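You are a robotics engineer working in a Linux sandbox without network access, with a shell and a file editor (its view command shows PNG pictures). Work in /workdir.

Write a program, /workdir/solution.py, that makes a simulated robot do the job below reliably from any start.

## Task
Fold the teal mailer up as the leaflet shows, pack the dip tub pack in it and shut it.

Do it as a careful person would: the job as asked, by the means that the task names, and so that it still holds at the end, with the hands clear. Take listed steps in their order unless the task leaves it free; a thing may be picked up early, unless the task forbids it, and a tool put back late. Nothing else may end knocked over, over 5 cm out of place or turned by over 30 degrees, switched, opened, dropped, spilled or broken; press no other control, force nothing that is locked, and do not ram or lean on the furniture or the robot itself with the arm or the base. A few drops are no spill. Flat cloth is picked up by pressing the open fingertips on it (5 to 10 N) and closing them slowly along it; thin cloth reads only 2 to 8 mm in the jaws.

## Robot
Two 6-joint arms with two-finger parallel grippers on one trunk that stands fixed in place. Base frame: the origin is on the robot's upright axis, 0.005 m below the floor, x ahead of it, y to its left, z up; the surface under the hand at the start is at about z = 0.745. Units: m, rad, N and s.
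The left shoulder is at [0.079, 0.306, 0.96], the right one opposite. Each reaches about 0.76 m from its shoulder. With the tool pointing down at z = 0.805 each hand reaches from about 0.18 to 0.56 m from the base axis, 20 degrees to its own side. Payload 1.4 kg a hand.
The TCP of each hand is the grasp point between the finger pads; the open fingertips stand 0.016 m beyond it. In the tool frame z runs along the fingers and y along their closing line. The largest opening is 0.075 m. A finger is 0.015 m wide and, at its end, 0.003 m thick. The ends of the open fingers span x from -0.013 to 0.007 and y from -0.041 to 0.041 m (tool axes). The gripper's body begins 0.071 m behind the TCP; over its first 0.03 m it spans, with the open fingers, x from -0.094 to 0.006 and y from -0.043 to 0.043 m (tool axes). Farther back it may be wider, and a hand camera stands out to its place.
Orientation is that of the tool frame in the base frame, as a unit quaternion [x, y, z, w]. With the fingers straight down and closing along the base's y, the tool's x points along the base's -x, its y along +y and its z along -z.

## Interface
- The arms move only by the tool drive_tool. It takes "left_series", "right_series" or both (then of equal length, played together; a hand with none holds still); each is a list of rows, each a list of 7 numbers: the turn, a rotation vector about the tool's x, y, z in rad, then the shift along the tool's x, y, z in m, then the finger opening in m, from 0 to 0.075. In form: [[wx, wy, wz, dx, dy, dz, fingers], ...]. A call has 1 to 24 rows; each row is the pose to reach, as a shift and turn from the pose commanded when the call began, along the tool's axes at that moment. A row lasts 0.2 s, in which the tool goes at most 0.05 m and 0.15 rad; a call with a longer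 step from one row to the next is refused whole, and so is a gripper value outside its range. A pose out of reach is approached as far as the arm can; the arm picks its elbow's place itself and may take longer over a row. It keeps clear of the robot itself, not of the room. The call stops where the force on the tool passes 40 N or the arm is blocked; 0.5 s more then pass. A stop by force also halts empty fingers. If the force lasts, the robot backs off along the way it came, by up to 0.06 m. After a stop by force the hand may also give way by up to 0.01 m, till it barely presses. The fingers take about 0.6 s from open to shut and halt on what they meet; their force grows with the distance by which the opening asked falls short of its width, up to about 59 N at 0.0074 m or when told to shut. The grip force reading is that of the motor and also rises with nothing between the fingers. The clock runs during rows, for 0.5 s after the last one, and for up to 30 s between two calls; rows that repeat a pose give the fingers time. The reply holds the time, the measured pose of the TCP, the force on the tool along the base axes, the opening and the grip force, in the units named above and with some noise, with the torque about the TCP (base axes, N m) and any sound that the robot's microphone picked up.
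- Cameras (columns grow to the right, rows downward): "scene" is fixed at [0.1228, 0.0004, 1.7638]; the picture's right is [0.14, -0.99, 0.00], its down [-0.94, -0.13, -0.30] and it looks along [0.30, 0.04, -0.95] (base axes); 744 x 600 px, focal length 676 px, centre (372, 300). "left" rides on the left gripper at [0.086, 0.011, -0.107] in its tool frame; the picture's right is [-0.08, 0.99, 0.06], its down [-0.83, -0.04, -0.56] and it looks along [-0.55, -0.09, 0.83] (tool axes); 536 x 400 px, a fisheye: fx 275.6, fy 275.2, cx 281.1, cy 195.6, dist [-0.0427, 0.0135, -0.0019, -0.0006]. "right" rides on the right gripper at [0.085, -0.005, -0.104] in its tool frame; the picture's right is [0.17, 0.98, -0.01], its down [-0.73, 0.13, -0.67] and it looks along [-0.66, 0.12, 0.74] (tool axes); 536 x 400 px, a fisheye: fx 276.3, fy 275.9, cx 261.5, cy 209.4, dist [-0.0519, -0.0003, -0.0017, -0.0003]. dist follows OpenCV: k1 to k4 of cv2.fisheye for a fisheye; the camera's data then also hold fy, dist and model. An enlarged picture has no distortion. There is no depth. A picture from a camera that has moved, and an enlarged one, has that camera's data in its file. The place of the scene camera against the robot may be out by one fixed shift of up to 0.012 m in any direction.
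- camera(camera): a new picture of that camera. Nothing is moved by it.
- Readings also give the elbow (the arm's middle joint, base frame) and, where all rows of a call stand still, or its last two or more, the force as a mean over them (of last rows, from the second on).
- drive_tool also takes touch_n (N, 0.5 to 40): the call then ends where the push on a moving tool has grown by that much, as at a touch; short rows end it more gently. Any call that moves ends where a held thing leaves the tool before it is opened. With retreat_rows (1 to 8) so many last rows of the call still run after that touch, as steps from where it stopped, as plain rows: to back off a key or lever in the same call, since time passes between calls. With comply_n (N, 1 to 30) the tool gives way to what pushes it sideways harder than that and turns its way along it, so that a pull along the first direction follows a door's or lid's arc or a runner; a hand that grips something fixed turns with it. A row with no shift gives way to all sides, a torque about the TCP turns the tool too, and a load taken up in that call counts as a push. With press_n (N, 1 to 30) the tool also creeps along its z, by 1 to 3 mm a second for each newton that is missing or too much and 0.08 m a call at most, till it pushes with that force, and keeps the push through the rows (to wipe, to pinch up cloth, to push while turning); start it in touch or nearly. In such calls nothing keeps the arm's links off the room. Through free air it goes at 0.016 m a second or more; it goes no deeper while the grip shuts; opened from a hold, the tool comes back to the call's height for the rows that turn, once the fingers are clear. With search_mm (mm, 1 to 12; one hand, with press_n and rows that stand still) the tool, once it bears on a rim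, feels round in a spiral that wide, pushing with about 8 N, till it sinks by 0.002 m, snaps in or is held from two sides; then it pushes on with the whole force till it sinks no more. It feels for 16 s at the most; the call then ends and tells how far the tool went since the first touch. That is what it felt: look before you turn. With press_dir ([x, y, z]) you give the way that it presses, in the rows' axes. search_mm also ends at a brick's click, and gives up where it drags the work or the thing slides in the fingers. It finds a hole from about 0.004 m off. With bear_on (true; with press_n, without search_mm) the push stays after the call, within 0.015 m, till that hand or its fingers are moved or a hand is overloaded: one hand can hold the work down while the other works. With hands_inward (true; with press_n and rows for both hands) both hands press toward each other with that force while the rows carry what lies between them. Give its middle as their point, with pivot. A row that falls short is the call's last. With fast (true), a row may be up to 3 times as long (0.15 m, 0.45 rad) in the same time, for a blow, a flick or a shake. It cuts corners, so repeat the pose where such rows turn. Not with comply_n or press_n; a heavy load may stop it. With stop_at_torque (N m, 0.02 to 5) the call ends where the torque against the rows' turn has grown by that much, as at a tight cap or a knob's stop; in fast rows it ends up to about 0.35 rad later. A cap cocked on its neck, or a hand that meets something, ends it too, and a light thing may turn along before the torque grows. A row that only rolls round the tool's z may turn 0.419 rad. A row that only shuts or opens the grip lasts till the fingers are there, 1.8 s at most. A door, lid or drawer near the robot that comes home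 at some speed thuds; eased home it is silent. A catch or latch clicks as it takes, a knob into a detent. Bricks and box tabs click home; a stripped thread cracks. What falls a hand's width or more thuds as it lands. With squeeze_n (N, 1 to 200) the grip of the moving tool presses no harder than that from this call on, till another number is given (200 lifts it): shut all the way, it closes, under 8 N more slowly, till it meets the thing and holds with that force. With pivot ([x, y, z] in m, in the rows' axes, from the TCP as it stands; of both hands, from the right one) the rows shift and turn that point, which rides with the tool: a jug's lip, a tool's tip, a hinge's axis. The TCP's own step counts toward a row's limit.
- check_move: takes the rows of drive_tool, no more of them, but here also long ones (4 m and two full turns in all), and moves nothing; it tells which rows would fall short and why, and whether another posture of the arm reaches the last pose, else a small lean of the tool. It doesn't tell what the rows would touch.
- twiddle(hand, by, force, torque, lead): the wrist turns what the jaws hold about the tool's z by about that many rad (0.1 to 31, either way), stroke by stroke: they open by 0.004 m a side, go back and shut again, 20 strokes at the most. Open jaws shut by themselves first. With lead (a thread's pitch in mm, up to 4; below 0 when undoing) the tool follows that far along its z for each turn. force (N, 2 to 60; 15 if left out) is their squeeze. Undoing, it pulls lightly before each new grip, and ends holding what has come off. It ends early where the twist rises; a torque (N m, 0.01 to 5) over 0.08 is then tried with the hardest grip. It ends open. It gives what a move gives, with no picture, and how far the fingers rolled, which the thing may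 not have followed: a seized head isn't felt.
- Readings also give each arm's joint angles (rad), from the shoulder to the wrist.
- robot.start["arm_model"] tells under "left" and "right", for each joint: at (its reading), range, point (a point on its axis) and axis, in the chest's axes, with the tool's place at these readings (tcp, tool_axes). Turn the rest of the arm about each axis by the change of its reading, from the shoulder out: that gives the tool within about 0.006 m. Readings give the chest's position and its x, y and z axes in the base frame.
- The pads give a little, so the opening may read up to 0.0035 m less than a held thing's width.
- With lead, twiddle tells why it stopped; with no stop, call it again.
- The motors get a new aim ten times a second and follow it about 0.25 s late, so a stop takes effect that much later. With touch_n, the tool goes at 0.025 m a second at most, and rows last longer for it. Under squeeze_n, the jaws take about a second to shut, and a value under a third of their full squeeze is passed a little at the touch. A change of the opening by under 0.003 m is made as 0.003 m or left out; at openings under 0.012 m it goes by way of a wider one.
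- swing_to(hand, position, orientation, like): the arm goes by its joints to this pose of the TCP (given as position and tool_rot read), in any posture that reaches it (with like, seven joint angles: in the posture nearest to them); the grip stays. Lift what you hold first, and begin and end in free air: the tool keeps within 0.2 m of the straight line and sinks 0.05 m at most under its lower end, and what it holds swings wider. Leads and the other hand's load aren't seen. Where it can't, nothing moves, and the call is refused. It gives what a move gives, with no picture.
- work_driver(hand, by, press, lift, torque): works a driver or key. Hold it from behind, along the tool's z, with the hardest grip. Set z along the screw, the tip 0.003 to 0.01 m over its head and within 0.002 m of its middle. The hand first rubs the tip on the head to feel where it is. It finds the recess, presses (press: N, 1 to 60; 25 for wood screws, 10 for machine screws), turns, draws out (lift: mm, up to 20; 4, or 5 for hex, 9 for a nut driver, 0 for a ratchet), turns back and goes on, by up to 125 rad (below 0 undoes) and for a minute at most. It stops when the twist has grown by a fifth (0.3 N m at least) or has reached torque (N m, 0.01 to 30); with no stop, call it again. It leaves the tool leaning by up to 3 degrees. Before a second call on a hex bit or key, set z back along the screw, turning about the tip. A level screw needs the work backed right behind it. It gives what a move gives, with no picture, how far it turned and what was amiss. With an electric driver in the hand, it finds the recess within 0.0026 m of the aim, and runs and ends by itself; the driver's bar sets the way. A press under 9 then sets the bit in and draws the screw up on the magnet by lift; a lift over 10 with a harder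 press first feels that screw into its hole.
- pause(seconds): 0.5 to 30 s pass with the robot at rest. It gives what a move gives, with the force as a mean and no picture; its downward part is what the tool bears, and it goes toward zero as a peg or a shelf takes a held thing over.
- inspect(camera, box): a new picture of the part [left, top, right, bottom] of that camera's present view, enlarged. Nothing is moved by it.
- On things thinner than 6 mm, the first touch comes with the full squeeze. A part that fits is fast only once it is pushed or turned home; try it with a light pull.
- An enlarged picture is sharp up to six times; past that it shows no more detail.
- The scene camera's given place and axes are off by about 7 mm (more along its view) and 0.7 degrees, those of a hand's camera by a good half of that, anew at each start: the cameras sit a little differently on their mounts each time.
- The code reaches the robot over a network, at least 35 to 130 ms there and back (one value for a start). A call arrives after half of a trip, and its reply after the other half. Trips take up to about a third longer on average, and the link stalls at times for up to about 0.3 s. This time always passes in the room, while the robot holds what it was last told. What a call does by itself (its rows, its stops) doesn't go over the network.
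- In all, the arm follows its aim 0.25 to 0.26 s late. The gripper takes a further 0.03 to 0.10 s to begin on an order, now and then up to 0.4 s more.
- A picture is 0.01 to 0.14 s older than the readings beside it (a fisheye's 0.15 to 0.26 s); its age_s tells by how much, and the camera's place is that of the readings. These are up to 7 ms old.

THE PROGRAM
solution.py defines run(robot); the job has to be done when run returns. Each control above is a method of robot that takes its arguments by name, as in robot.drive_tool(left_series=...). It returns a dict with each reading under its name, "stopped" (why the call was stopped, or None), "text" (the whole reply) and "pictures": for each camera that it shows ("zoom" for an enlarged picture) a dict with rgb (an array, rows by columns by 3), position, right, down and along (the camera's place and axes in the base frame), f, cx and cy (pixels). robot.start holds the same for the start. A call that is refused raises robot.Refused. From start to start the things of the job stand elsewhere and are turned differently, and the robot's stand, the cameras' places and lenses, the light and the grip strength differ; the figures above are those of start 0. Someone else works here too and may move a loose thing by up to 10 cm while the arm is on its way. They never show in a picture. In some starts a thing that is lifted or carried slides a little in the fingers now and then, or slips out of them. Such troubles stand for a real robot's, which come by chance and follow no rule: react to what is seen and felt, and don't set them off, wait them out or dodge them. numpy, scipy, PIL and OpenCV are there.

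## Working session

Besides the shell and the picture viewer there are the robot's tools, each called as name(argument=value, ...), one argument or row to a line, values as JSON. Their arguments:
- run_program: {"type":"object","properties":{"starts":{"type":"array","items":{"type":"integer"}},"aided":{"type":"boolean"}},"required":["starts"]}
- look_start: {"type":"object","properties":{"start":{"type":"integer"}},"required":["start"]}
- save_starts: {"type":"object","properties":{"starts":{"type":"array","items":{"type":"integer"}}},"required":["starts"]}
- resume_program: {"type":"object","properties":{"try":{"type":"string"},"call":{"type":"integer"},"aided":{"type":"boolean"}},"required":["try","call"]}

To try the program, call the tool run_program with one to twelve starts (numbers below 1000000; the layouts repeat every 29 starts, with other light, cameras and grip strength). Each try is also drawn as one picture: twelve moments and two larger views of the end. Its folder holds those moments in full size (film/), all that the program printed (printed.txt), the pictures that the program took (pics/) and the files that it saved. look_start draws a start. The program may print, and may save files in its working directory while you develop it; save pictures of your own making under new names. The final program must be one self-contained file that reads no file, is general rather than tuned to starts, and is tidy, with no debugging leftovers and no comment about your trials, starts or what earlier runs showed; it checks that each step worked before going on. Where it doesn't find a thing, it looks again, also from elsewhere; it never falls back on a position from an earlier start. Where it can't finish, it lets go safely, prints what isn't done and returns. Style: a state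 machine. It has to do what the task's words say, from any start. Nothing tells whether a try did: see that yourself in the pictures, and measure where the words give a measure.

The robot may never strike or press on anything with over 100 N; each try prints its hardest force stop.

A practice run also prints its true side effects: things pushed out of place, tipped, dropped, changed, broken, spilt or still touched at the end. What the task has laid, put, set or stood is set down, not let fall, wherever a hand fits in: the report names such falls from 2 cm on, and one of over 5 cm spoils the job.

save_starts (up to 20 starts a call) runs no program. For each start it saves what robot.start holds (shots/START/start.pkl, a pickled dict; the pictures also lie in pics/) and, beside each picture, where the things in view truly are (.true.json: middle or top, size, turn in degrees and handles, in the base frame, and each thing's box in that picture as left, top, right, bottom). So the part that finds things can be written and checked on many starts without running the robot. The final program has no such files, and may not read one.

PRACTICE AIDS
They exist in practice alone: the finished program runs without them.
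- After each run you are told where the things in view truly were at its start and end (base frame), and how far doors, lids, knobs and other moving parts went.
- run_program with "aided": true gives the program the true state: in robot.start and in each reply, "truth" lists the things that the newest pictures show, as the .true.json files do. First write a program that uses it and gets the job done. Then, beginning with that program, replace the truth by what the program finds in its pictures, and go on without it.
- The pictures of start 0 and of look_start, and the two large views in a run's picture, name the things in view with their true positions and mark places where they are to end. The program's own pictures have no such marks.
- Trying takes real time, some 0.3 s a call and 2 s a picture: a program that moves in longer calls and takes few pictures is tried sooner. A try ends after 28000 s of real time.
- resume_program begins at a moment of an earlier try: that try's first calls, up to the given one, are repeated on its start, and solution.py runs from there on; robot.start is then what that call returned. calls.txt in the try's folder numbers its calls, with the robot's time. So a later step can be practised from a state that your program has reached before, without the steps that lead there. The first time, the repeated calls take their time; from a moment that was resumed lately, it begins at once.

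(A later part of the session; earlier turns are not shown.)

```bash
cd /workdir && cat src/g_sides.py src/h_pack.py src/i_lid.py src/j_job.py
```

```text
class SideSteps(Bench):
    """The ears and the rolled side walls."""

    def fold_ear(self, side, wall):
        """Sweep an ear far into the box with a fingertip, so that it springs back to a right angle."""
        _, go, a, w, H = self.hand(side)
        k = 1 if wall == 'back' else -1
        heights, radii = {'back': ((27, 28, 22), (28, 27, 33)), 'front': ((H - 22,) * 3, (28, 33, 38))}[wall]
        headings = {'back': ((0, 60, 140), (-5, 20, 45)), 'front': ((0, 90, 140), (50, 25, 15))}[wall]
        push = {'back': vec(0.2, -1.3, -0.3), 'front': vec(0.4, 1.4, 0)}[wall]

        def sweep(angle, force=0, radius=None, height=None, off=0):
            R, stages = rot_z(-k * angle), (30, 90, 150)
            lean = np.interp(angle, stages, (1, 1, 0.6)) * (90 - self.belief[wall])
            spot = radius or np.interp(angle, stages, radii), (6.5 + off) * k, height or np.interp(angle, stages, heights)
            axes = aim(np.interp(angle, *headings), np.interp(angle, (90, 130), (41.5 - 3.5 * k, 45)))
            return self.box(side)(vec(a - 3, k * w, 0) + rot_x(-k * lean) @ R @ spot, axes, 0, force * R @ push, BALL)

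        self.hold_front(OTHER[side])
        self.turn_for(side, sweep(0))
        self.eyes.look()
        off = {'back': 22, 'front': 10}[wall]
        go(sweep(0, 0, w + 20, off=off), sweep(0, 0, 30, off=off))
        go(*[sweep(angle, 0.5) for angle in (0, 30, 60, 90)], sweep(115, 1.2), sweep(135, 1.2), step=8)
        if self.hands.arms[side].lag()[2] < 6:
            self.hands.follow(side, [sweep(156, 1.2)], 2, step=8)
        self.hands.wait(8)
        go(*[sweep(angle) for angle in (135, 110, 85)], step=4)
        go(sweep(70), sweep(60, radius=70, height=H + 20), step=15)
        self.stand_by(side)
        self.belief.fold(f'{side} {wall} ear', 95, 6)
        self.eyes.look()

    def raise_strip(self, side):
        """Tip the box to get a finger under a side strip, and crease the strip so that it stays off the table."""
        _, go, a, w, H = self.hand(side)
        other, length = OTHER[side], 2 * H + RIM
        self.hold_front(other)
        self.turn_for(side, self.under(side, 0, 0))
        self.eyes.look()
        box, hold = self.box(side), self.hands.arms[other].goal
        go(box([a + length + 30, -20, 60], aim(15, 35)), box([a + length + 14, -20, 6]))
        self.hands.move(other, Goal(), Goal(hold.point + 35 * UP), step=10)
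        go(box([a + length - 15, -20, 5]), step=8)
        self.hands.move(other, Goal(hold.point), hold, step=10)
        go(*[self.under(side, angle, 2 * H - 9 - angle / 10, -20) for angle in (12, 30, 50, 62)], step=10)
        go(*[self.under(side, angle, 2 * H + out, -20) for angle, out in ((45, -14), (15, -12), (15, 25), (40, 35))], step=12)
        self.belief.fold(f'{side} outer', 24, 6)
        self.eyes.look()

    def under(self, side, angle, radius, v=0, dip=35):
        """The goal with a fingertip under a side strip that stands at that angle."""
        point = vec(self.belief['size'][0], v, 0) + rot_y(-angle) @ (radius, 0, -4)
        return self.box(side)(point, aim(15, dip), 0)

    def comb_ears(self, side):
        """Stroke the back ear down with the flat of the fingers till they lie on the front ear too."""
        _, go, a, w, H = self.hand(side)
        spot = vec(0, 18.5 - w, 0.705 * H + (0.295 * H - 3.5) * 28 / (w - 4.5))

        def lay(angle, up=0, rub=0, press=0):
            arm = rot_x(angle - 90) @ spot
            point = arm + (a - np.interp(angle, (60, 90), (2, 8)), w - 17.5, 7 + up)
            force = rub * (rot_x(155) @ unit(arm) - (0.3, 0, 0)) - press * vec(0.15, 0, 1)
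            return self.box(side)(point, aim(22, 27, -8), 0, force, vec(-11.5, 0, -28), EXACT)

        self.hold_front(OTHER[side])
        self.turn_for(side, lay(90))
        slip = 3
        for _ in range(3):
            self.eyes.look()
            start = self.belief['back'] - slip
            go(lay(start, 25))
            go(lay(start, 5), lay(start, press=2), *[lay(angle, rub=3) for angle in np.linspace(start, 90, 5)[1:]],
               lay(90, press=4), step=4)
            self.holds[side] = 'ears'
            self.belief.fold('back', 86, 8)
            self.eyes.look()
            if self.belief['back'] > 84.5:
                return
            slip += 89 - self.belief['back']
            go(lay(90), lay(80, 25))
            self.belief.fold('back', 75, 8)
        raise Trouble('the back wall does not come upright')

    def hold_ears(self, side):
        """Pinch both ears of a side where they meet, which keeps the front and back walls upright."""
        def grip(z):
            return self.box(side)([a - 3, 0, z], rot_x(30) @ aim(0, 90), 45, at=vec(-8, 0, -25), firm=IN_PLANE)

        _, go, a, w, H = self.hand(side)
        self.comb_ears(OTHER[side])
        self.turn_for(side, grip(H))
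        self.eyes.look()
        go(grip(H + 45))
        go(grip(35), step=10)
        self.pinch(side, 'ears')
        self.bear_down(side)

    def roll_side(self, side):
        """Stand a side strip up, roll it over the ears with open jaws, and press its tabs into the floor."""
        other, curled = OTHER[side], self.belief[f'{side} rim'] + self.belief[f'{side} inner'] > 45
        if other in self.locked:
            self.hold_side(other)
        elif curled:
            self.comb_ears(other)
        else:
            self.hold_ears(other)
        self.turn_for(side, self.under(side, 0, 0))
        self.eyes.look()
        box, go, a, w, H = self.hand(side)

        def curl(angle, gap, dip, force=0, outer=90, off=0):
            axes, R = rot_x(40) @ aim(0, dip), rot_y(90 - outer - angle)
            point = vec(a, 0, 0) + rot_y(90 - outer) @ (-3 * min(1, angle / 90), 0, H) + R @ (3 + off, 0, 30)
            return box(point, axes, gap, R @ (-force, 0, 0), finger(axes, (-1, 0, 0), gap), IN_PLANE)

        def straddle(z, gap, dip=92, force=0):
            axes = rot_x(40) @ aim(0, dip)
            return box([a + 1.5, 0, z], axes, gap, -force * UP, finger(axes, (1, 0, 0), gap), IN_PLANE)

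        outer, rim, inner = (self.belief[hinge] for hinge in parts(side, 'outer', 'rim', 'inner'))
        if not curled:
            go(self.under(side, 8, 2 * H + 25, -20))
            go(self.under(side, 12, 2 * H - 10, -20), self.under(side, 30, 2 * H - 12, -13), self.under(side, 50, 2 * H - 14, -7),
               self.under(side, 70, H + 36, 0, 42), curl(-20, 15, 50), curl(0, 30, 55, 1), step=8)
            go(curl(30, 40, 60, 2), curl(60, 40, 65, 2), step=6)
        else:
            go(curl(rim + inner, 55, 45, outer=outer, off=45))
            go(curl(rim + inner, 55, 45, outer=outer, off=3), curl(92, 48, 55, outer=70, off=2), step=8)
        go(curl(90, 40, 68, 2), curl(112, 36, 75, 2), curl(135, 30, 82, 2), step=6)
        go(straddle(H - 32, 28, 88, 2), straddle(H - 40, 28, 90, 2), step=5)
        self.belief.fold(parts(side, 'outer', 'rim', 'inner'), (48, 57, 58), 5)
        clicks = self.hands.clicks
        for squeeze in (9, 15, 18):
            go(straddle(H - 38, 18, 90), straddle(H - 38, 18, 90), straddle(H - 40, 32, 90), squeeze_n=200)
            self.hands.follow(side, [straddle(H - 43, 30, 90, 3)], 8, step=5)
            go(*[straddle(H - 43, gap) for gap in (22, 16, 10, 0, 0, 0)])
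            if self.hands.arms[side].gap < 12:
                self.belief.fold(parts(side, 'outer', 'rim', 'inner'), (90, 75, 104), 5)
                self.press_tabs(side, clicks + 2, squeeze)
            if self.hands.clicks > clicks:
                break
        self.require(self.hands.clicks > clicks, f'the tabs of the {side} wall do not click')
        self.locked.add(side)
        self.holds[side] = 'side wall'
        self.belief.fold(parts(side, 'front ear', 'back ear', 'outer', 'rim', 'inner'), (90, 90, 90, 80, 100), 0.5)
        self.belief.fold(BOTH_WALLS, 89.5, 0.3)
        self.bear_down(side)

    def press_tabs(self, side, clicks, squeeze):
        """Slide down the doubled wall with a light grip till so many clicks have been heard."""
        self.hands.move(side, Goal(), Goal(), squeeze_n=squeeze)
        for force in (16, 22, 26, 30):
            if self.hands.clicks < clicks and self.box().local(self.hands.settle(side))[2] > 8:
                self.hands.move(side, Goal(force=-force * UP))


class PackSteps(Bench):
    """Handling the dip tub pack, which the right hand takes across its middle."""

    GRIP = vec(0, 0, 16)
    GRIP_WIDTHS = (34, 54)

    def pack_corners(self, place, margin=0):
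        return place[:2] + vec((1, 1), (1, -1), (-1, 1), (-1, -1)) * (68 + margin, 24 + margin) @ rot_z(place[2])[:2, :2].T

    def is_clear(self, place, margin=0):
        """Whether the pack, at that place, leaves the hands and the mailer room."""
        corners = self.pack_corners(place, margin)
        return corners[:, 0].min() > self.box_x + 95 and corners[:, 1].max() < -160

    def grasp(self, place, up=0, firm=IN_PLANE):
        return self.place(*place)(self.GRIP + up * UP, down(20), firm=firm)

    def handier(self, place, firm=IN_PLANE):
        """How awkward the grasp at a place is, and the place turned the way round that suits the hand."""
        turned = [place + (0, 0, turn) for turn in (0, 180)]
        return min(((self.awkwardness('right', self.grasp(p, firm=firm)) + 3 * np.sin(np.radians(p[2])), p) for p in turned),
                   key=lambda option: option[0])

    def find_pack(self):
        """Look for the pack from above, then with the right hand's camera from several places."""
        for side in SIDES:
            self.free(side)
        self.look_around()
        for x, y in ((300, -350), (420, -300), (420, -150)):
            if self.pack is None:
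                self.hands.move('right', self.place(x, y, -90)([0, 0, 260], aim(0, 80), 75), by_joints=True)
                self.pack = self.eyes.pack(self.eyes.view('right'))
        self.require(self.pack is not None, 'the pack is not to be seen')

    def take_pack(self, firm):
        """Grasp the pack; returns its place and the tool's axes in its frame."""
        go = partial(self.hands.move, 'right')
        place = self.handier(self.pack, firm)[1]
        go(self.grasp(place, 85, firm)._replace(gap=75), by_joints=True)
        self.pack = None
        for above, below in ((85, 38), (38, 0)):
            seen = self.eyes.pack(self.eyes.view('right'))
            self.require(seen is not None and np.linalg.norm(seen[:2] - place[:2]) < 25, 'the pack is not where it was')
            place = vec(*seen[:2], place[2] + (seen[2] - place[2] + 90) % 180 - 90)
            go(self.grasp(place, above - 5, firm), self.grasp(place, below, firm), step=12)
        self.require(self.hands.arms['right'].lag()[2] > -10, 'the fingers stand on the pack')
        self.pinch('right', 'pack', self.GRIP_WIDTHS, squeeze=12)
        self.way_back = 'right', [self.grasp(place, 15, firm), self.grasp(place, 0, firm)]
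        return self.place(*place).axes.T @ self.hands.arms['right'].goal.axes

    def set_pack_down(self, goal):
        self.hands.move('right', goal._replace(force=-1.5 * UP), step=10)
        self.holds['right'] = self.way_back = None
        self.hands.move('right', Goal(gap=self.hands.arms['right'].gap + 16), Goal(), Goal(goal.point + 75 * UP, firm=LOOSE))

    def park_pack(self):
        """Set the pack down where it is out of the way and easy to take."""
        spots = [vec(self.box_x + x, y, yaw) for x in range(130, 200, 10) for y in (-215, -235, -255)
                 for yaw in range(-180, -89, 15)]
        spot = min((spot for spot in spots if self.is_clear(spot, 8)), key=lambda spot: (
            self.awkwardness('right', self.grasp(spot)) - spot[1] / 10
            + sum(max(0, 45 + cv2.pointPolygonTest(self.leaflet, corner, True)) for corner in self.pack_corners(spot))))
        self.take_pack(vec(90, 10, 600))
        self.hands.move('right', Goal(self.hands.arms['right'].goal.point + 15 * UP, force=UP))
        self.hands.move('right', self.grasp(spot, 15)._replace(force=UP), step=20)
        self.check_grip('right', self.GRIP_WIDTHS)
        self.set_pack_down(self.grasp(spot))
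        self.look_around()

    def is_packed(self):
        """Whether the pack lies within the walls."""
        box = self.box()
        corners = (self.pack_corners(self.pack, -8) - box.origin[:2]) @ box.axes[:2, :2]
        return np.all(np.abs(corners) < self.belief['size'][:2])

    def put_pack_in(self):
        _, go, a, w, H = self.hand('right')
        axes = self.take_pack(IN_PLANE)

        def carry(u, v, z):
            return self.box()(self.GRIP + (u, v, z), axes, force=UP, firm=EXACT)

        go(Goal(self.hands.arms['right'].goal.point + 15 * UP, force=UP), carry(a + 150, w, 15), carry(a + 120, -15, 15), step=20)
        self.eyes.look()
        self.check_grip('right', self.GRIP_WIDTHS)
        self.way_back[1][:0] = carry(a + 120, -15, H + 14), carry(a + 150, w, 15)
        go(carry(a + 90, -15, H + 14), carry(20, -12, H + 14), carry(0, -3, H + 10), step=20)
        self.check_grip('right', self.GRIP_WIDTHS)
        self.set_pack_down(carry(0, 0, 3))
        go(self.box()([a + 30, -40, 120]))
        self.stand_by('right')
        self.look_around()


class LidSteps(Bench):
    """The flap, the wings and shutting the lid."""

    def fold_flap(self):
        """Pinch the flap from above and twist it toward the front."""
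        self.hold_side('right')
        _, go, a, w, H = self.hand('left')

        def grip(lid, flap, radius=16, gap=0, force=0, u=a - 32):
            R = rot_x(self.belief['back'] - 90 + lid)
            point = vec(u, w, H) + R @ ((2 * w - 3) * UP + radius * rot_x(flap) @ UP)
            return self.box('left')(point, R @ rot_x(flap) @ down(25), gap, R @ (0, force, 0), firm=IN_PLANE)

        self.turn_for('left', grip(0, 0, gap=50))
        self.eyes.look()
        lid, flap = self.belief['lid'], self.belief['flap']
        go(grip(lid, flap, 25, 50, u=a + 130)._replace(firm=LOOSE), grip(lid, flap, 22, 50, u=a + 15))
        go(grip(lid, flap, gap=50), step=12)
        self.pinch('left', 'flap')
        go(*[grip(lid, flap, force=1) for lid, flap in ((0, 20), (-5, 50), (-10, 75), (-15, 100))], step=8)
        self.hands.wait(6)
        go(grip(-5, 65), step=12)
        go(grip(-3, 60, gap=35), grip(-3, 60, 50, 35, u=a + 50))
        self.holds['left'] = None
        self.stand_by('left')
        self.belief.fold('flap', 56, 6)
        self.eyes.look()

    def fold_wing(self, side):
        """Push a wing in with one finger of the open jaws, then close them on it and the lid."""
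        _, go, a, w, H = self.hand(side)

        def jaws(u, v, gap=50, force=(0, 0, 0), h=42):
            return self.box(side)([a - 10.7 + u, w + v, H + h], aim(0, 20, -90), gap, force, vec(0, gap / 2, 0), EXACT)

        def sweep(angle, force):
            R = rot_z(-angle)
            return jaws(*(R @ (np.interp(angle, (0, 60), (27, 30)), 3, 0))[:2], force=R @ (0, -force, 0),
                        h=np.interp(angle, (0, 90), (38, 42)))

        self.hold_front(OTHER[side], 14)
        self.turn_for(side, sweep(0, 0))
        go(jaws(H + 50, 30)._replace(firm=LOOSE))
        self.eyes.look()
        go(jaws(H + 10, 34, h=38), jaws(25, 34, h=38))
        go(sweep(0, 2), step=8)
        self.hands.follow(side, [sweep(angle, 3) for angle in (20, 40, 60, 80, 100)], 3, step=8)
        go(sweep(115, 1.5), jaws(-25, -28, 50, (-1.5, 0, 0)), step=8)
        go(*[jaws(-25, v, gap, (-1, 0, 0)) for v, gap in ((-28, 30), (-19, 21), (-11, 13))], step=5)
        self.hands.wait(8)
        go(jaws(-25, -19, 21), jaws(-25, -28, 30), jaws(-20, -29, 34), jaws(10, -29, 34), step=2)
        go(jaws(60, -30))
        self.stand_by(side)
        self.belief.fold(f'{side} wing', 95, 6)
        self.eyes.look()

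    def back_up(self, side):
        """Lay the closed fingers against the back wall, so that the box cannot slide away."""
        def behind(u, v):
            return self.box(side)([u, w + v, 28], aim(-10, 30), 0, at=BALL)

        _, go, a, w, H = self.hand(side)
        self.turn_for(side, behind(0, 0))
        go(behind(a + 50, 22))
        self.eyes.look()
        go(behind(30, 18))
        go(behind(22, 9), step=5)
        self.holds[side] = 'back wall'
        self.eyes.look()

    def shut_lid(self):
        """Hold flap and lid in the V of the open jaws, swing them down till the flap is in, and press the lid home."""
        side = max(SIDES, key=lambda side: cv2.pointPolygonTest(self.leaflet, self.box(side).world([200, 200, 0])[:2], True))
        _, go, a, w, H = self.hand(side)

        def tuck(lid, flap, gap=33, force=0, up=0, u=-12):
            R = rot_x(lid)
            point = vec(u, w, H) + R @ ((2 * w - 3 + up) * UP + rot_x(flap) @ (0, 1.5, 29))
            axes = rot_x(max(0, lid - 25)) @ down(20)
            return self.box(side)(point, axes, gap, force * R @ (0, -0.2, -1), finger(down(20), (0, -1, 0), gap), IN_PLANE)

        def press(lid, lean, gap, force=0):
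            point, axes = vec(-12, w, H) + rot_x(lid) @ (0, 2, 2 * w - 27), rot_x(lean) @ down(20)
            return self.box(side)(point, axes, gap, -force * UP, finger(down(20), (0, 1, 0), gap), IN_PLANE)

        def both(goal, brace=0):
            self.hands.go({side: [goal], OTHER[side]: [self.box()(force=(0, -brace, 0))]}, step=8)

        self.free(OTHER[side])
        self.turn_for(side, tuck(0, 60, 40))
        self.back_up(OTHER[side])
        start, flap = self.belief['lid'], self.belief['flap']
        go(tuck(start, flap, 40, up=30, u=a + 130)._replace(firm=LOOSE), tuck(start, flap, 40, up=30))
        for lid, flap, gap, force in ((0, flap + 4, 40, 1), (4, 88, 40, 2.5), (12, 108, 36, 3.5), (25, 113, 33, 3),
                                      *[(lid, 113, 33, 2.5) for lid in (40, 55, 62, 70)]):
            lid = max(lid, start - lid / 4)
            both(tuck(lid, flap, gap, force), 0.8 * force * np.sin(np.radians(lid)))
        both(press(71, 30, 33, 1))
        go(press(73, 10, 33, 1), press(75, 0, 33, 1), step=8)
        go(press(80, 0, 35, 1.5), press(90, 0, 0, 2), press(90, 0, 0, 6), step=5)
        self.hands.wait(10)
        go(press(90, 0, 0), press(50, 0, 0), step=8)
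        self.stand_by(side)
        self.free(OTHER[side])
        self.eyes.look(10, ('lid', 'flap'), ((91, 88), (78, 95), (65, 100), (54, 50), (35, 65), (10, 65)))


class Job(BlankSteps, SideSteps, PackSteps, LidSteps):
    """The state machine. Each state is one step, and the next is chosen from how the mailer looks after it."""

    TRIES = 4

    def __init__(self, robot):
        super().__init__(robot)
        self.surveyed, self.lost, self.pack, self.locked = False, True, None, set()

    def next_state(self):
        angle = self.belief
        if self.lost:
            return 'take_stock',
        if not self.surveyed:
            return 'survey',
        if max(angle['back'], angle['front']) < 45:
            if self.pack is None:
                return 'find_pack',
            if not self.is_clear(self.pack) or self.handier(self.pack)[0] > 20:
                return 'park_pack',
            return ('fold_back',) if self.is_aligned() else ('align',)
        if angle['lift'][1] > 30:
            return 'fold_front',
        open_sides = [side for side in ('right', 'left') if side not in self.locked]
        for side in open_sides:
            for wall in BOTH_WALLS:
                if angle[f'{side} {wall} ear'] < 78:
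                    return 'fold_ear', side, wall
            if angle[f'{side} outer'] < 14:
                return 'raise_strip', side
        if open_sides:
            return 'roll_side', open_sides[-1]
        if angle['lid'] > 25:
            return None if angle['lid'] > 85 and angle['flap'] > 75 else ('shut_lid',)
        if angle['flap'] < 35:
            if self.pack is None or any(self.holds.values()):
                return 'find_pack',
            return ('fold_flap',) if self.is_packed() else ('put_pack_in',)
        for side in ('right', 'left'):
            if angle[f'{side} wing'] < 84:
                return 'fold_wing', side
        return 'shut_lid',

    def release(self):
        """Set down what is carried, let go and take both hands away."""
        if self.way_back:
            (side, goals), self.way_back = self.way_back, None
            self.attempt(self.hands.move, side, *goals, step=12)
        for side in sorted(SIDES, key=lambda side: bool(self.holds[side])):
            if self.surveyed and np.linalg.norm(self.hands.arms[side].pose()[0] - self.box().origin) < 280:
                self.attempt(self.let_go, side)
                self.attempt(self.stand_by, side)
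            self.attempt(self.hands.park, side)

    def take_stock(self):
        """Find the mailer and the pack afresh."""
        self.release()
        back = self.belief['back']
        shapes = [(back, 0), (back, back)] if max(back, self.belief['front']) > 45 else [(0, 0), (35, 0), (70, 0), (75, 75)]
        self.look_around(shapes if self.surveyed else ())
        self.lost = False

    def attempt(self, action, *arguments, **options):
        try:
            action(*arguments, **options)
        except (Trouble, self.robot.Refused) as trouble:
            print(f'{action.__name__}: {trouble}')
            self.lost = True

    def step(self, state):
        self.tries[state] += 1
        self.attempt(getattr(self, state[0]), *state[1:])

    def run(self):
        while (state := self.next_state()) and self.tries[state] < self.TRIES:
            self.step(state)
        self.release()
        print('Not done:', ' '.join(state)) if state else print('The mailer is folded, packed and shut.')


def run(robot):
    Job(robot).run()
```

```bash
cd /workdir && cat src/d_see.py src/z_dbg.py; cat lg.sh mk.py ed.py
```

```text
FINGERTIP = vec(5.2, 39, -0.8)
SHAPE = 9 + len(PANELS)
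PLAY = vec(2.5, 1.2, 1.5, 3, 2.5, 2.5) / 1000
USUAL_TILT = -0.012
ARM_ERRORS = ('base', 'joints', 'play')
ON_TABLE = (0.2, 0.2, 0.2)
SPREADS = {'size': (6, 5, 5), 'table': (10,), 'place': (20, 20, 3), 'lift': ON_TABLE,
           **{hinge: (0.3,) for hinge in PANELS[1:]},
           'scene': (14, 10, 11, 0.009, 0.012, 0.008),
           **{side: (0.4, 0.4, 0.4, 0.005, 0.005, 0.005) for side in SIDES},
           **{side + ' base': (12, 3.5, 3, 0.005, 0.007, 0.001) for side in SIDES},
           **{side + ' joints': (0.012, 0.009, 0.01, 0.035, 0.035, 0.035) for side in SIDES},
           **{side + ' play': PLAY for side in SIDES}}
INDEX = dict(zip(SPREADS, np.split(np.arange(sum(map(len, SPREADS.values()))),
                                   np.cumsum([len(spread) for spread in SPREADS.values()]))))
FINGER_BALLS = vec((0, 2, -6, 7), (-6, 3, -18, 12), (-15, 4, -34, 19), (-22, 8, -62, 28), (-65, 6, -68, 26))
HAND_BALLS = vec((-44, 0, -108, 60), (-44, 0, -165, 42), (88, 0, -124, 21), (58, 0, -135, 13), (30, 0, -145, 13))


def colours(rgb):
    """How teal each pixel is (teal is above zero), and which pixels are red."""
    red, green, blue = cv2.split(cv2.GaussianBlur(np.float32(rgb), (0, 0), 0.7))
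    return (green + blue - 2 * red) / (green + blue + 24) - 0.25, (red > 1.45 * green + 10) & (blue > 0.8 * green)


class View:
    """A picture, with the camera that took it and the arms as they stood."""

    def __init__(self, name, picture, arms, white):
        self.name, self.rgb, self.arms = name, picture['rgb'], arms
        self.postures = {side: (arm.q + arm.sag(arm.q), arm.gap) for side, arm in arms.items()}
        self.focal = vec(picture['f'], picture.get('fy', picture['f']))
        self.centre = vec(picture['cx'], picture['cy']) - 0.5
        self.fisheye = np.r_[1, picture['dist']][::-1] if picture.get('model') == 'fisheye' else None
        eye = vec(*picture['position']) * 1000
        axes = Rotation.from_matrix(np.column_stack([picture[k] for k in ('right', 'down', 'along')])).as_matrix()
        arm = arms.get(name)
        self.carrier = Frame(*arm.chain(arm.q, arm.displaced())[:2]) if arm else Frame(eye, np.eye(3))
        self.mount = Frame(self.carrier.local(eye), self.carrier.axes.T @ axes)
        self.teal, self.red = colours(self.rgb / white)

    def chain(self, side, values):
        base, joints, play = (values[INDEX[name]] for name in parts(side, *ARM_ERRORS))
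        return self.arms[side].chain(self.postures[side][0] + joints + play, self.arms[side].displaced(base))

    def camera(self, values):
        """Where the camera truly is."""
        error = values[INDEX[self.name]]
        carrier = Frame(*self.chain(self.name, values)[:2]) if self.name in self.arms else self.carrier
        R = carrier.axes @ exp_rot(error[3:])
        return Frame(carrier.origin + R @ (self.mount.origin + error[:3]), R @ self.mount.axes)

    def bulge(self, angle):
        return np.polyval(self.fisheye, np.minimum(angle, 1.4) ** 2)

    def pixels(self, points):
        """The pixels of points given in the camera's own axes."""
        if self.fisheye is None:
            return points[..., :2] / np.maximum(points[..., 2:], 1e-3) * self.focal + self.centre
        r = np.hypot(points[..., 0], points[..., 1]) + 1e-12
        angle = np.arctan2(r, points[..., 2])
        return points[..., :2] * (angle * self.bulge(angle) / r)[..., None] * self.focal + self.centre

    def on_table(self, values, mask, height):
        """The places (x, y) at that height over the table which the marked pixels show."""
        camera, level = self.camera(values), values[INDEX['table']] + height
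        flat = (np.argwhere(cv2.erode(np.uint8(mask), np.ones((3, 3))))[:, ::-1] - self.centre) / self.focal
        r = np.linalg.norm(flat, axis=1) + 1e-12
        angle = np.arctan(r)
        for _ in range(0 if self.fisheye is None else 12):
            angle = r / self.bulge(angle)
        rays = np.c_[flat * (np.sin(angle) / r)[:, None], np.cos(angle)] @ camera.axes.T
        places = camera.origin[:2] + rays[:, :2] * ((level - camera.origin[2]) / np.minimum(rays[:, 2:], -0.01))
        return places[np.all(np.abs(places - (600, 50)) < (450, 600), 1)]

    def sample(self, image, pixels):
        return cv2.remap(image, np.float32(pixels), None, cv2.INTER_LINEAR, borderMode=cv2.BORDER_REPLICATE)

    def balls(self, values):
        """Balls (x, y, z, radius) that cover both arms."""
        balls = []
        for side, (_, gap) in self.postures.items():
            tip, R, joints, _ = self.chain(side, values)
            finger = FINGER_BALLS + (0, gap / 2, 0, 0)
            hand = np.vstack([finger, finger * (1, -1, 1, 1), HAND_BALLS[:2 if side == self.name else None]])
            links = np.vstack([np.linspace(joints[i], joints[i + 1], count) for i, count in enumerate((2, 7, 7, 2, 2))])
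            balls += [np.c_[tip + hand[:, :3] @ R.T, hand[:, 3]], np.c_[links, np.full(len(links), 48)]]
        return np.vstack(balls)

    def sees(self, values, points):
        """Which points lie in the picture and are hidden neither by the arms nor by the robot's shelf."""
        camera, balls = self.camera(values), self.balls(values)
        local = camera.local(points)
        pixels, distance = self.pixels(local), np.linalg.norm(local, axis=1)
        centres = camera.local(balls[:, :3])
        along = local @ centres.T / distance[:, None]
        hidden = (dots(centres, centres) - along ** 2 < balls[:, 3] ** 2) & (along > 0) & (along < distance[:, None])
        rise = (880 - points[:, 2]) / max(camera.origin[2] - self.arms['left'].table, 1)
        shelf = (self.name == 'scene') & (points[:, 0] + rise * (camera.origin[0] - points[:, 0]) < 165)
        framed = np.all((pixels > 4) & (pixels < vec(*self.rgb.shape[1::-1]) - 5), 1) & (local[:, 2] > 0.6 * distance)
        return framed & ~hidden.any(1) & ~shelf

    def edges(self, values, mailer):
        """The numbers, points and ways outward of the mailer's edge samples that this picture should show."""
        points, across, shown = mailer.edges(self.camera(values).origin, self.focal[0])
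        numbers = np.flatnonzero(shown)[self.sees(values, points[shown])]
        return numbers, points[numbers], across[numbers]

    def misses(self, camera, points, across, reach):
        """How far outward of each point the nearest end of teal lies; infinite where there is none in reach."""
        if not len(points):
            return np.zeros(0)
        pixels = self.pixels(camera.local(points))
        way = self.pixels(camera.local(points + across)) - pixels
        steps = np.linspace(-1, 1, 61) * np.reshape(reach, (-1, 1))
        teal = self.sample(self.teal, pixels[:, None] + steps[..., None] * way[:, None])
        before, after = teal[:, :-1], teal[:, 1:]
        ends = steps[:, :-1] + np.diff(steps) * before / np.maximum(before - after, 1e-6)
        ends = np.where((before > 0) & (after <= 0), ends, np.inf)
        return ends[np.arange(len(ends)), np.abs(ends).argmin(1)]

    def fingertip(self, image, tip):
        """The pixel at which the dark finger ends that should end at tip (tool axes)."""
        pixel, root = self.pixels(self.mount.local(vec(tip, tip + (-4, 2 * np.sign(tip[1]), -12))))
        along = unit(pixel - root)
        s, t = np.mgrid[-45:30:0.25, -40:40:0.25]
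        grid = pixel + s[..., None] * along + t[..., None] * (-along[1], along[0])
        patch = self.sample(image, grid)
        dark = np.percentile(patch[:40], 10)
        level = dark + 0.35 * (np.percentile(patch[-100:], 20) - dark)
        for _ in range(2):
            labels = cv2.connectedComponents(np.uint8(patch < level))[1]
            finger = labels == np.bincount(labels[:40].ravel(), minlength=2)[1:].argmax() + 1
            end = finger & (s > s[finger].max() - 2.5)
            beside = (np.hypot(s - s[end].mean(), t - t[end].mean()) < 6) & ~finger
            level = dark + 0.45 * (np.median(patch[beside]) - dark)
        return grid[end].mean(0)


def white_of(rgb):
    """The colour cast of a picture of the mostly grey room."""
    pixels = rgb[::4, ::4].reshape(-1, 3).astype(float)
    pixels = pixels[(pixels.min(1) > 40) & (pixels.min(1) > 0.55 * pixels.max(1))]
    return np.median(pixels / pixels.mean(1, keepdims=True), 0)


def mount_shift(views):
    """How far a hand's camera sits from its given place, from where its pictures show the open fingertips."""
    view, tips = views[0], FINGERTIP * vec((1, 1, 1), (1, -1, 1))
    image = cv2.GaussianBlur(np.float32(np.percentile([v.rgb[..., 1] for v in views], 75, axis=0)), (0, 0), 0.6)
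    found = np.array([view.fingertip(image, tip) for tip in tips])
    return least_squares(lambda shift: (view.pixels(view.mount.local(tips - shift)) - found).ravel(), np.zeros(3)).x


class Belief:
    """A Gaussian estimate of the mailer's shape and of how far the cameras and the joints' readings are off."""

    def __init__(self):
        self.cov = np.diag(np.concatenate(list(SPREADS.values())) ** 2)
        self.values = np.zeros(len(self.cov))
        self.values[:7] = *USUAL_SIZE, USUAL_TABLE, 400, 0, -90
        self.values[[INDEX[side + ' base'][4] for side in SIDES]] = USUAL_TILT
        self.slop = dict.fromkeys(PANELS[1:], 0.3)

    def __getitem__(self, name):
        return self.values[INDEX[name]].squeeze()[()]

    def expect(self, name, value, spread):
        i = INDEX[name]
        self.values[i], self.cov[i], self.cov[:, i] = value, 0, 0
        self.loosen(name, spread)

    def loosen(self, name, spread):
        self.cov[INDEX[name], INDEX[name]] += np.square(spread)

    def fold(self, hinges, angles, slop):
        """Take these hinges to stand at these angles, and to move by about slop from one look to the next."""
        for hinge, angle in np.broadcast(hinges, angles):
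            self.values[INDEX[hinge]], self.slop[hinge] = angle, slop

    def put(self, floor, shift, turn):
        """Take the mailer's floor to lie in that frame, give or take so many millimetres and degrees."""
        x, y, z = floor.world([0, self['size'][1], 0]) - self['table'] * UP
        yaw, roll, pitch = Rotation.from_matrix(floor.axes).as_euler('ZYX', degrees=True)
        self.expect('place', (x, y, yaw), (shift, shift, turn))
        self.expect('lift', (z - 1.5, -pitch, -roll), np.where([z > 3, abs(pitch) > 1, z > 3], (shift, turn, turn), ON_TABLE))

    def slopes(self, view, values, moves, points, across):
        """How each value moves edge points outward in a picture; moves tells that for the mailer's own."""
        camera, slopes = view.camera(values), np.zeros((len(points), len(values)))
        slopes[:, :SHAPE] = np.einsum('kij,ij->ik', moves, across)
        levers = np.cross(points - camera.origin, across)
        for i in np.concatenate([INDEX.get(name, []) for name in (view.name, *parts(view.name, *ARM_ERRORS))]).astype(int):
            moved = view.camera(values + 1e-4 * np.eye(len(values))[i])
            turn = (moved.axes @ camera.axes.T)[(2, 0, 1), (1, 2, 0)]
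            slopes[:, i] = -(across @ (moved.origin - camera.origin) + levers @ turn) / 1e-4
        return slopes

    def fit(self, views):
        """The values and covariance that lay the mailer's edges on those of the pictures."""
        values, known = self.values, np.linalg.inv(self.cov)
        for doubt in (2.5, 2.5, 2, 1.5, 1, 0.7, 0.45, 0.3, 0.15, 0.07, 0, 0):
            mailer = Mailer(values)
            moves = np.array([Mailer(values[:SHAPE] + 0.01 * row).points - mailer.points for row in np.eye(SHAPE)]) * 100
            weight, pull = known, known @ (self.values - values)
            for view in views:
                camera, (numbers, points, across) = view.camera(values), view.edges(values, mailer)
                slopes = self.slopes(view, values, moves[:, numbers], points, across)
                pixel = np.linalg.norm(points - camera.origin, axis=1) / view.focal[0]
                reach = 2.5 + pixel + doubt * np.sqrt(dots(slopes @ self.cov, slopes))
                misses = np.minimum(view.misses(camera, points, across, reach), reach)
                trust = slopes.T * ((1 - (misses / reach) ** 2) / (0.3 * reach + pixel)) ** 2
                weight, pull = weight + trust @ slopes, pull + trust @ misses
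            values = values + np.linalg.solve(weight, pull)
        return values, np.linalg.inv(weight)

    def agreement(self, views, values, reach=2):
        """For each panel, how many of its edge samples the pictures should show and how many they do."""
        mailer, counts = Mailer(values), np.zeros((2, len(PANELS)))
        for view in views:
            numbers, points, across = view.edges(values, mailer)
            found = np.isfinite(view.misses(view.camera(values), points, across, reach))
            counts += [np.bincount(EDGE_PANEL[chosen], minlength=len(PANELS)) for chosen in (numbers, numbers[found])]
        return counts

    def score(self, views, values, reach):
        shown, found = self.agreement(views, values, reach).sum(1)
        return found - 0.6 * (shown - found)

    def scan(self, views, values, hinge):
        """How much better the pictures are met with this hinge at quite another angle, and that angle."""
        step = {'back': 2, 'lid': 2.5, 'outer': 3}.get(hinge.split()[-1], 5)
        trial, gains = values.copy(), []
        for angle in np.arange(-2 * step, 125, step):
            trial[INDEX[hinge]] = angle
            gains.append((self.score(views, trial, 4) - min(abs(angle - self[hinge]) / self.slop[hinge], 8), angle))
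        return max(gains)[0] - self.score(views, values, 4), max(gains)[1]

    def update(self, views):
        """Take in new pictures if they show the mailer, and tell whether they do."""
        for side in SIDES:
            self.expect(side + ' play', 0, PLAY)
        for hinge, slop in self.slop.items():
            self.expect(hinge, self[hinge], slop)
        guess = deepcopy(self)
        for _ in range(5):
            values, cov = guess.fit(views)
            shown, found = guess.agreement(views, values) @ CARRIES.T
            doubtful = [hinge for hinge, missed, met in zip(PANELS, shown - found, found)
                        if self.slop.get(hinge, 0) >= 1 and missed > max(3, 0.6 * met)]
            gain, angle, hinge = max([(*guess.scan(views, values, hinge), hinge) for hinge in doubtful], default=(0, 0, 0))
            if gain < 4:
                break
            guess.expect(hinge, angle, 3)
        if found[0] < 20 + 0.5 * shown[0]:
            return False
        self.values, self.cov = values, cov
        return True

    def support(self, views, hinges, angles):
        """How well the pictures can be met with these hinges at about these angles."""
        guess = deepcopy(self)
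        guess.fold(hinges, angles, 4)
        guess.update(views)
        return guess.score(views, guess.values, 2)

    def search(self, view):
        """Find the mailer anywhere on the table in a picture from above."""
        cell, camera, level = 4, view.camera(self.values), self['table']
        grid = np.mgrid[0:1000:cell, -600:700:cell].transpose(1, 2, 0)
        points = np.c_[grid.reshape(-1, 2), np.full(grid.size // 2, level)]
        teal = view.sample(view.teal, view.pixels(camera.local(points)).reshape(grid.shape))
        votes = np.float32(np.where(teal > 0, 1, -1) * view.sees(self.values, points).reshape(teal.shape))
        for turns in (np.arange(-180, 180, 4), np.arange(-6, 7)):
            tries = []
            for turn in turns:
                values = self.values.copy()
                values[INDEX['place'][2]] += turn
                shadow = np.zeros((151, 151), np.float32)
                for corners in Mailer(values).corners:
                    cast = corners + (corners - camera.origin) * (corners[:, 2:] - level) / (camera.origin - corners)[:, 2:]
                    cv2.fillPoly(shadow, [np.int32((cast[:, :2] - self['place'][:2])[:, ::-1] / cell + 75.5)], 1)
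                scores = cv2.filter2D(votes, -1, shadow, borderType=cv2.BORDER_CONSTANT)
                tries.append((scores.max(), *points[scores.argmax(), :2], values[INDEX['place'][2]]))
            self.expect('place', max(tries)[1:], (15, 15, 3))


class Eyes:
    """Takes pictures and keeps the belief, and with it the arms' calibration, up to date."""

    def __init__(self, robot, hands):
        self.robot, self.hands, self.belief = robot, hands, Belief()
        self.white = {name: white_of(picture['rgb']) for name, picture in robot.start['pictures'].items()}
        self.overview = View('scene', robot.start['pictures']['scene'], hands.arms, self.white['scene'])

    def view(self, name, box=None):
        reply = self.robot.inspect(camera=name, box=box) if box else self.robot.camera(camera=name)
        return View(name, reply['pictures']['zoom' if box else name], self.hands.arms, self.white[name])

    def hidden_by(self, side, posture):
        """How much of the work place an arm, in that posture, would hide from the scene camera."""
        view = copy(self.overview)
        view.postures = {side: (posture, 75)}
        return np.sum(~view.sees(self.belief.values, np.mgrid[240:640:40, -300:420:40, 750:751].reshape(3, -1).T))

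    def close_up(self):
        """The scene camera's picture of the mailer, enlarged."""
        values, view = self.belief.values, self.overview
        pixels = view.pixels(view.camera(values).local(Mailer(values).points))
        box = np.clip([pixels.min(0) - 30, pixels.max(0) + 30], 0, view.rgb.shape[1::-1])
        return self.view('scene', box.astype(int).ravel().tolist())

    def take_in(self, views):
        if not self.belief.update(views):
            raise Trouble('the mailer does not look as expected')
        for side, arm in self.hands.arms.items():
            base, joints, play = (self.belief[name] for name in parts(side, *ARM_ERRORS))
            arm.recalibrate(joints + play / 2, base, self.belief['table'])

    def look(self, shift=4, hinges=(), choices=()):
        """Measure the mailer, which may have shifted by some millimetres; choices are likely angles of the hinges."""
        self.belief.loosen('place', (shift, shift, shift / 3))
        views = [self.close_up(), *map(self.view, SIDES)]
        if choices:
            self.belief.fold(hinges, max(choices, key=partial(self.belief.support, views, hinges)), 4)
        self.take_in(views)

    def find(self, shapes=()):
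        """Find the mailer wherever it is; shapes are the ways (back wall's angle, pitch) in which it may lie."""
        self.overview = self.view('scene')
        guesses = [deepcopy(self.belief) for _ in shapes]
        for guess, (back, pitch) in zip(guesses, shapes):
            guess.fold('back', back, guess.slop['back'])
            guess.expect('lift', (0, pitch, 0), ON_TABLE + vec(0, pitch / 10, 0))
            guess.search(self.overview)
            guess.update([self.overview])
        if guesses:
            self.belief = max(guesses, key=lambda guess: guess.score([self.overview], guess.values, 3))
        self.belief.search(self.overview)
        self.take_in([self.close_up()])

    def calibrate(self, pairs):
        """Learn the errors of both arms from pairs of their pictures of the flat blank."""
        for views in zip(*pairs):
            self.belief.values[INDEX[views[0].name][:3]] = mount_shift(views)
        for pair in pairs:
            self.take_in(pair)

    def pack(self, view):
        """The place (x, y, yaw) of the pack, if the picture shows all its red lids."""
        red = view.on_table(self.belief.values, view.red, 37)
        for middle in red[::len(red) // 8 + 1]:
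            near = np.float32(red[np.linalg.norm(red - middle, axis=1) < 140])
            (x, y), sides, yaw = cv2.minAreaRect(near)
            if 112 < max(sides) < 145 and 32 < min(sides) < 56:
                return vec(x, y, yaw + 90 * np.argmax(sides))
        return None

    def leaflet(self):
        """The outline on the table of the teal that is not the mailer's: the leaflet's drawings."""
        values = self.belief.values
        teal = self.overview.on_table(values, self.overview.teal > 0, 30)[::7]
        blank = cv2.convexHull(np.float32(Mailer(values).points[:, :2]))
        others = [p for p in teal if p[0] > self.belief['place'][0] and cv2.pointPolygonTest(blank, p, True) < -25]
        return cv2.convexHull(np.float32(others + [(2000, 0)]))


import io, pickle, sys, time, traceback, zlib
LONG = dict(zip(PANELS[1:], ['front wall', 'back wall', 'lid', 'tuck flap'] + [f'{s} {p}' for s in SIDES for p in ('front ear', 'back ear', 'outer wall', 'wall top', 'inner wall', 'lid wing')]))
SHORT = dict(zip(PANELS[1:], ['F', 'B', 'lid', 'flap'] + [s + p for s in 'LR' for p in ('fe', 'be', 'o', 't', 'i', 'w')]))
class D: truth = {}; shown = {}; calls = 0; looks = 0; job = None; out = None; clock = 0; fails = 0
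class Halt(BaseException): pass
def fmt(v, n=0): return ('[' + ' '.join(f'{x:.{n}f}' for x in v) + ']').replace('-0 ', '0 ').replace('-0]', '0]')
def log(*a):
    if D.out: print(*a, file=D.out, flush=True)
class Counted:
    def __init__(self, robot):
        self.r, self.start, self.Refused = robot, robot.start, robot.Refused; self.hear(robot.start)
    def hear(self, r):
        D.truth.update({t['name'].replace('teal mailer ', ''): t for t in r.get('truth') or []}); D.clock = r.get('clock', D.clock)
        if r.get('heard'): log('   HEARD', r['heard'])
        if r.get('stopped'): log('   STOP', r['stopped'][:70])
    def __getattr__(self, name):
        def call(**k):
            D.calls += 1; r = getattr(self.r, name)(**k); self.hear(r)
            if name == 'check_move' and 'short' in r['text']: log('   CHECK', r['text'][:6] + r['text'][r['text'].find('('):][:80])
            return r
        return call
class Pk(pickle.Pickler):
    def persistent_id(self, o):
        if isinstance(o, Counted): return 'robot'
        if isinstance(o, type) and o.__module__ == __name__: return o.__name__
def dumps(o):
    f = io.BytesIO(); Pk(f).dump(o); return zlib.compress(f.getvalue(), 1)
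def loads(b, robot=None):
    class U(pickle.Unpickler):
        def persistent_load(self, n): return robot if n == 'robot' else globals()[n]
    return U(io.BytesIO(zlib.decompress(b))).load()
def wrap(cls):
    def deco(f):
        old = getattr(cls, f.__name__); setattr(cls, f.__name__, lambda self, *a, **k: f(self, partial(old, self), *a, **k))
    return deco
@wrap(View)
def __init__(self, old, name, picture, arms, white):
    old(name, picture, arms, white); self.white = white
View.__getstate__ = lambda s: dict(s.__dict__, teal=None, red=None, rgb=cv2.imencode(*D.codec(s.rgb))[1])
def _set(s, d):
    s.__dict__.update(d); s.rgb = cv2.imdecode(s.rgb, 1); s.teal, s.red = colours(s.rgb / s.white)
View.__setstate__ = _set
def caller():
    return next(f'{f.name}:{f.lineno}' for f in traceback.extract_stack()[-2::-1] if f.name not in ('go', 'move', '<lambda>', 'update', 'take_in', 'look', 'find', 'plan', '<dictcomp>'))
def truths():
    m = D.truth.get('teal mailer'); out = ''
    if not m: return ''
    now = np.r_[np.array(m['centre']) * 1000, m['yaw'], m['tilt']]
    if np.abs(now - D.shown.get('m', 0)).max() > 1.5: D.shown['m'] = now; out += 'm' + fmt(now) + ' '
    for h, n in LONG.items():
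        if n in D.truth and abs(D.truth[n]['now'] - D.shown.get(n, 0)) > 1.9: D.shown[n] = D.truth[n]['now']; out += f"{SHORT[h]}={D.shown[n]:.0f} "
    return out
@wrap(Hands)
def go(self, old, goals, *a, **k):
    try: old(goals, *a, **k)
    finally:
        out = ''
        for s in goals:
            arm = self.arms[s]; F = D.job.place(*D.job.where(), s); tip, R = arm.pose()
            out += f"{s[0]}{fmt(F.local(tip + R @ arm.goal.at))} e{fmt(-arm.lag() @ F.axes)} F{fmt(arm.push() @ F.axes)} " + (f'g{arm.gap:.1f} ' if arm.gap > .3 else '')
            D.moves.append((caller(), s, arm.q, arm.command, arm.way, arm.goal.force))
        log(' ', caller(), out + truths())
@wrap(Belief)
def update(self, old, views):
    D.looks += 1; t = time.time()
    if D.out: D.codec = lambda im: ('.png', im); open(f'look_{D.looks}.bin', 'wb').write(dumps((self, views, D.truth, caller())))
    ok = old(views); c = self.agreement(views, self.values).sum(1); m = D.truth.get('teal mailer'); out = ''
    if m: out = 'd' + fmt(Mailer(self.values).origins[0] - np.array(m['centre']) * 1000) + f" dyaw{self['place'][2] - m['yaw']:.0f} "
    if np.abs(self['lift']).max() > 1: out += 'lift' + fmt(self['lift']) + ' '
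    for h, n in LONG.items():
        true = D.truth.get(n, {}).get('now')
        if true is None: out += f'{SHORT[h]}:{self[h]:.0f} ' * bool(abs(self[h]) > 4 and self.slop[h] > 1)
        elif abs(true - self[h]) > 3.5 or h in BOTH_WALLS and true > 5: out += f'{SHORT[h]}:{self[h]:.0f}/{true:.0f} '
    log(f'  LOOK{D.looks}', caller(), 'ok' if ok else 'BAD', f'{c[1]:.0f}/{c[0]:.0f}', fmt(self['place']), out, f'{time.time() - t:.0f}s')
    return ok
@wrap(Eyes)
def pack(self, old, view):
    p = old(view); t = D.truth.get('dip tub pack')
    log('  PACK', view.name, p is not None and fmt(p), t and fmt([*np.array(t['centre']) * 1000, t['yaw'], t['tilt']])); return p
@wrap(Job)
def step(self, old, state):
    name = '_'.join(state); D.codec = lambda im: ('.png', im * 0)
    open(f'mark_{D.calls}.bin', 'wb').write(dumps((self, D.truth, D.calls, D.looks)))
    log(f'STATE {name} call {D.calls} t={D.clock:.0f} real={time.time() - D.t0:.0f}')
    if any(name.startswith(s) for s in HALT): raise Halt(name)
    lost = self.lost; old(state)
    if self.lost:
        D.fails += 1; log('FAILED', name)
        if D.fails > FAILS: raise Halt('failed ' + name)
_print = print
def print(*a, **k):
    _print(*a, **k)
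    if not k: log('PRINT', *a)
def run(robot):
    D.out, D.moves, D.t0 = open('log.txt', 'w'), [], time.time(); robot = Counted(robot)
    if STATE:
        D.job, truth, D.calls, D.looks = loads(STATE, robot); D.truth = {**truth, **D.truth}
    else: D.job = Job(robot)
    try: D.job.run()
    except Halt as e: print('HALT', e)
    except Exception: print(traceback.format_exc()[-500:])
    pickle.dump(D.moves, open('moves.pkl', 'wb')); D.out.close()
# lg.sh RUN "STARTS" regex
for s in $2; do echo "# $s"; grep -E "$3" /workdir/runs/$1_start$s/log.txt | grep -v -E "^  (turn_for|stand_by|look_around|survey|let_go)" | sed -E 's/^ +//; s/  [0-9]+s$//; s/dyaw-?0 //; s/^(LOOK[0-9]+) [a-z_]+:[0-9]+/\1/; s/^[a-z_]+:[0-9]*([0-9]{2}) /\1 /' | cut -c1-140; done
"""mk.py final | mk.py [halt=a,b] [fails=n] [state=runs/x/mark_n.bin]"""
import glob,sys,ast,time
o=dict(a.split('=') for a in sys.argv[1:] if '=' in a); final='final' in sys.argv
s='\n\n\n'.join(open(f).read().strip('\n') for f in sorted(glob.glob('/workdir/src/*.py')) if not(final and 'z_dbg' in f))+'\n'
if not final: s+=f"HALT = {[h for h in o.get('halt','').split(',') if h]}\nFAILS = {o.get('fails',0)}\nSTATE = {repr(open(o['state'],'rb').read()) if 'state' in o else None}\n"
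ast.parse(s); open('/workdir/solution.py','w').write(s); print(time.strftime('%H:%M'),s.count('\n'),'lines')
def rep(f,*pairs):
    import glob
    p=glob.glob(f'/workdir/src/{f}_*.py')[0]; s=open(p).read()
    for a,b in zip(pairs[::2],pairs[1::2]):
        assert s.count(a)==1,(s.count(a),a); s=s.replace(a,b)
    open(p,'w').write(s)
def cut(f,a,b,new):
    import glob
    p=glob.glob(f'/workdir/src/{f}_*.py')[0]; s=open(p).read(); assert s.count(a)==1,(s.count(a),a)
    i=s.index(a); j=s.index(b,i) if b else len(s); open(p,'w').write(s[:i]+new+s[j:])
```

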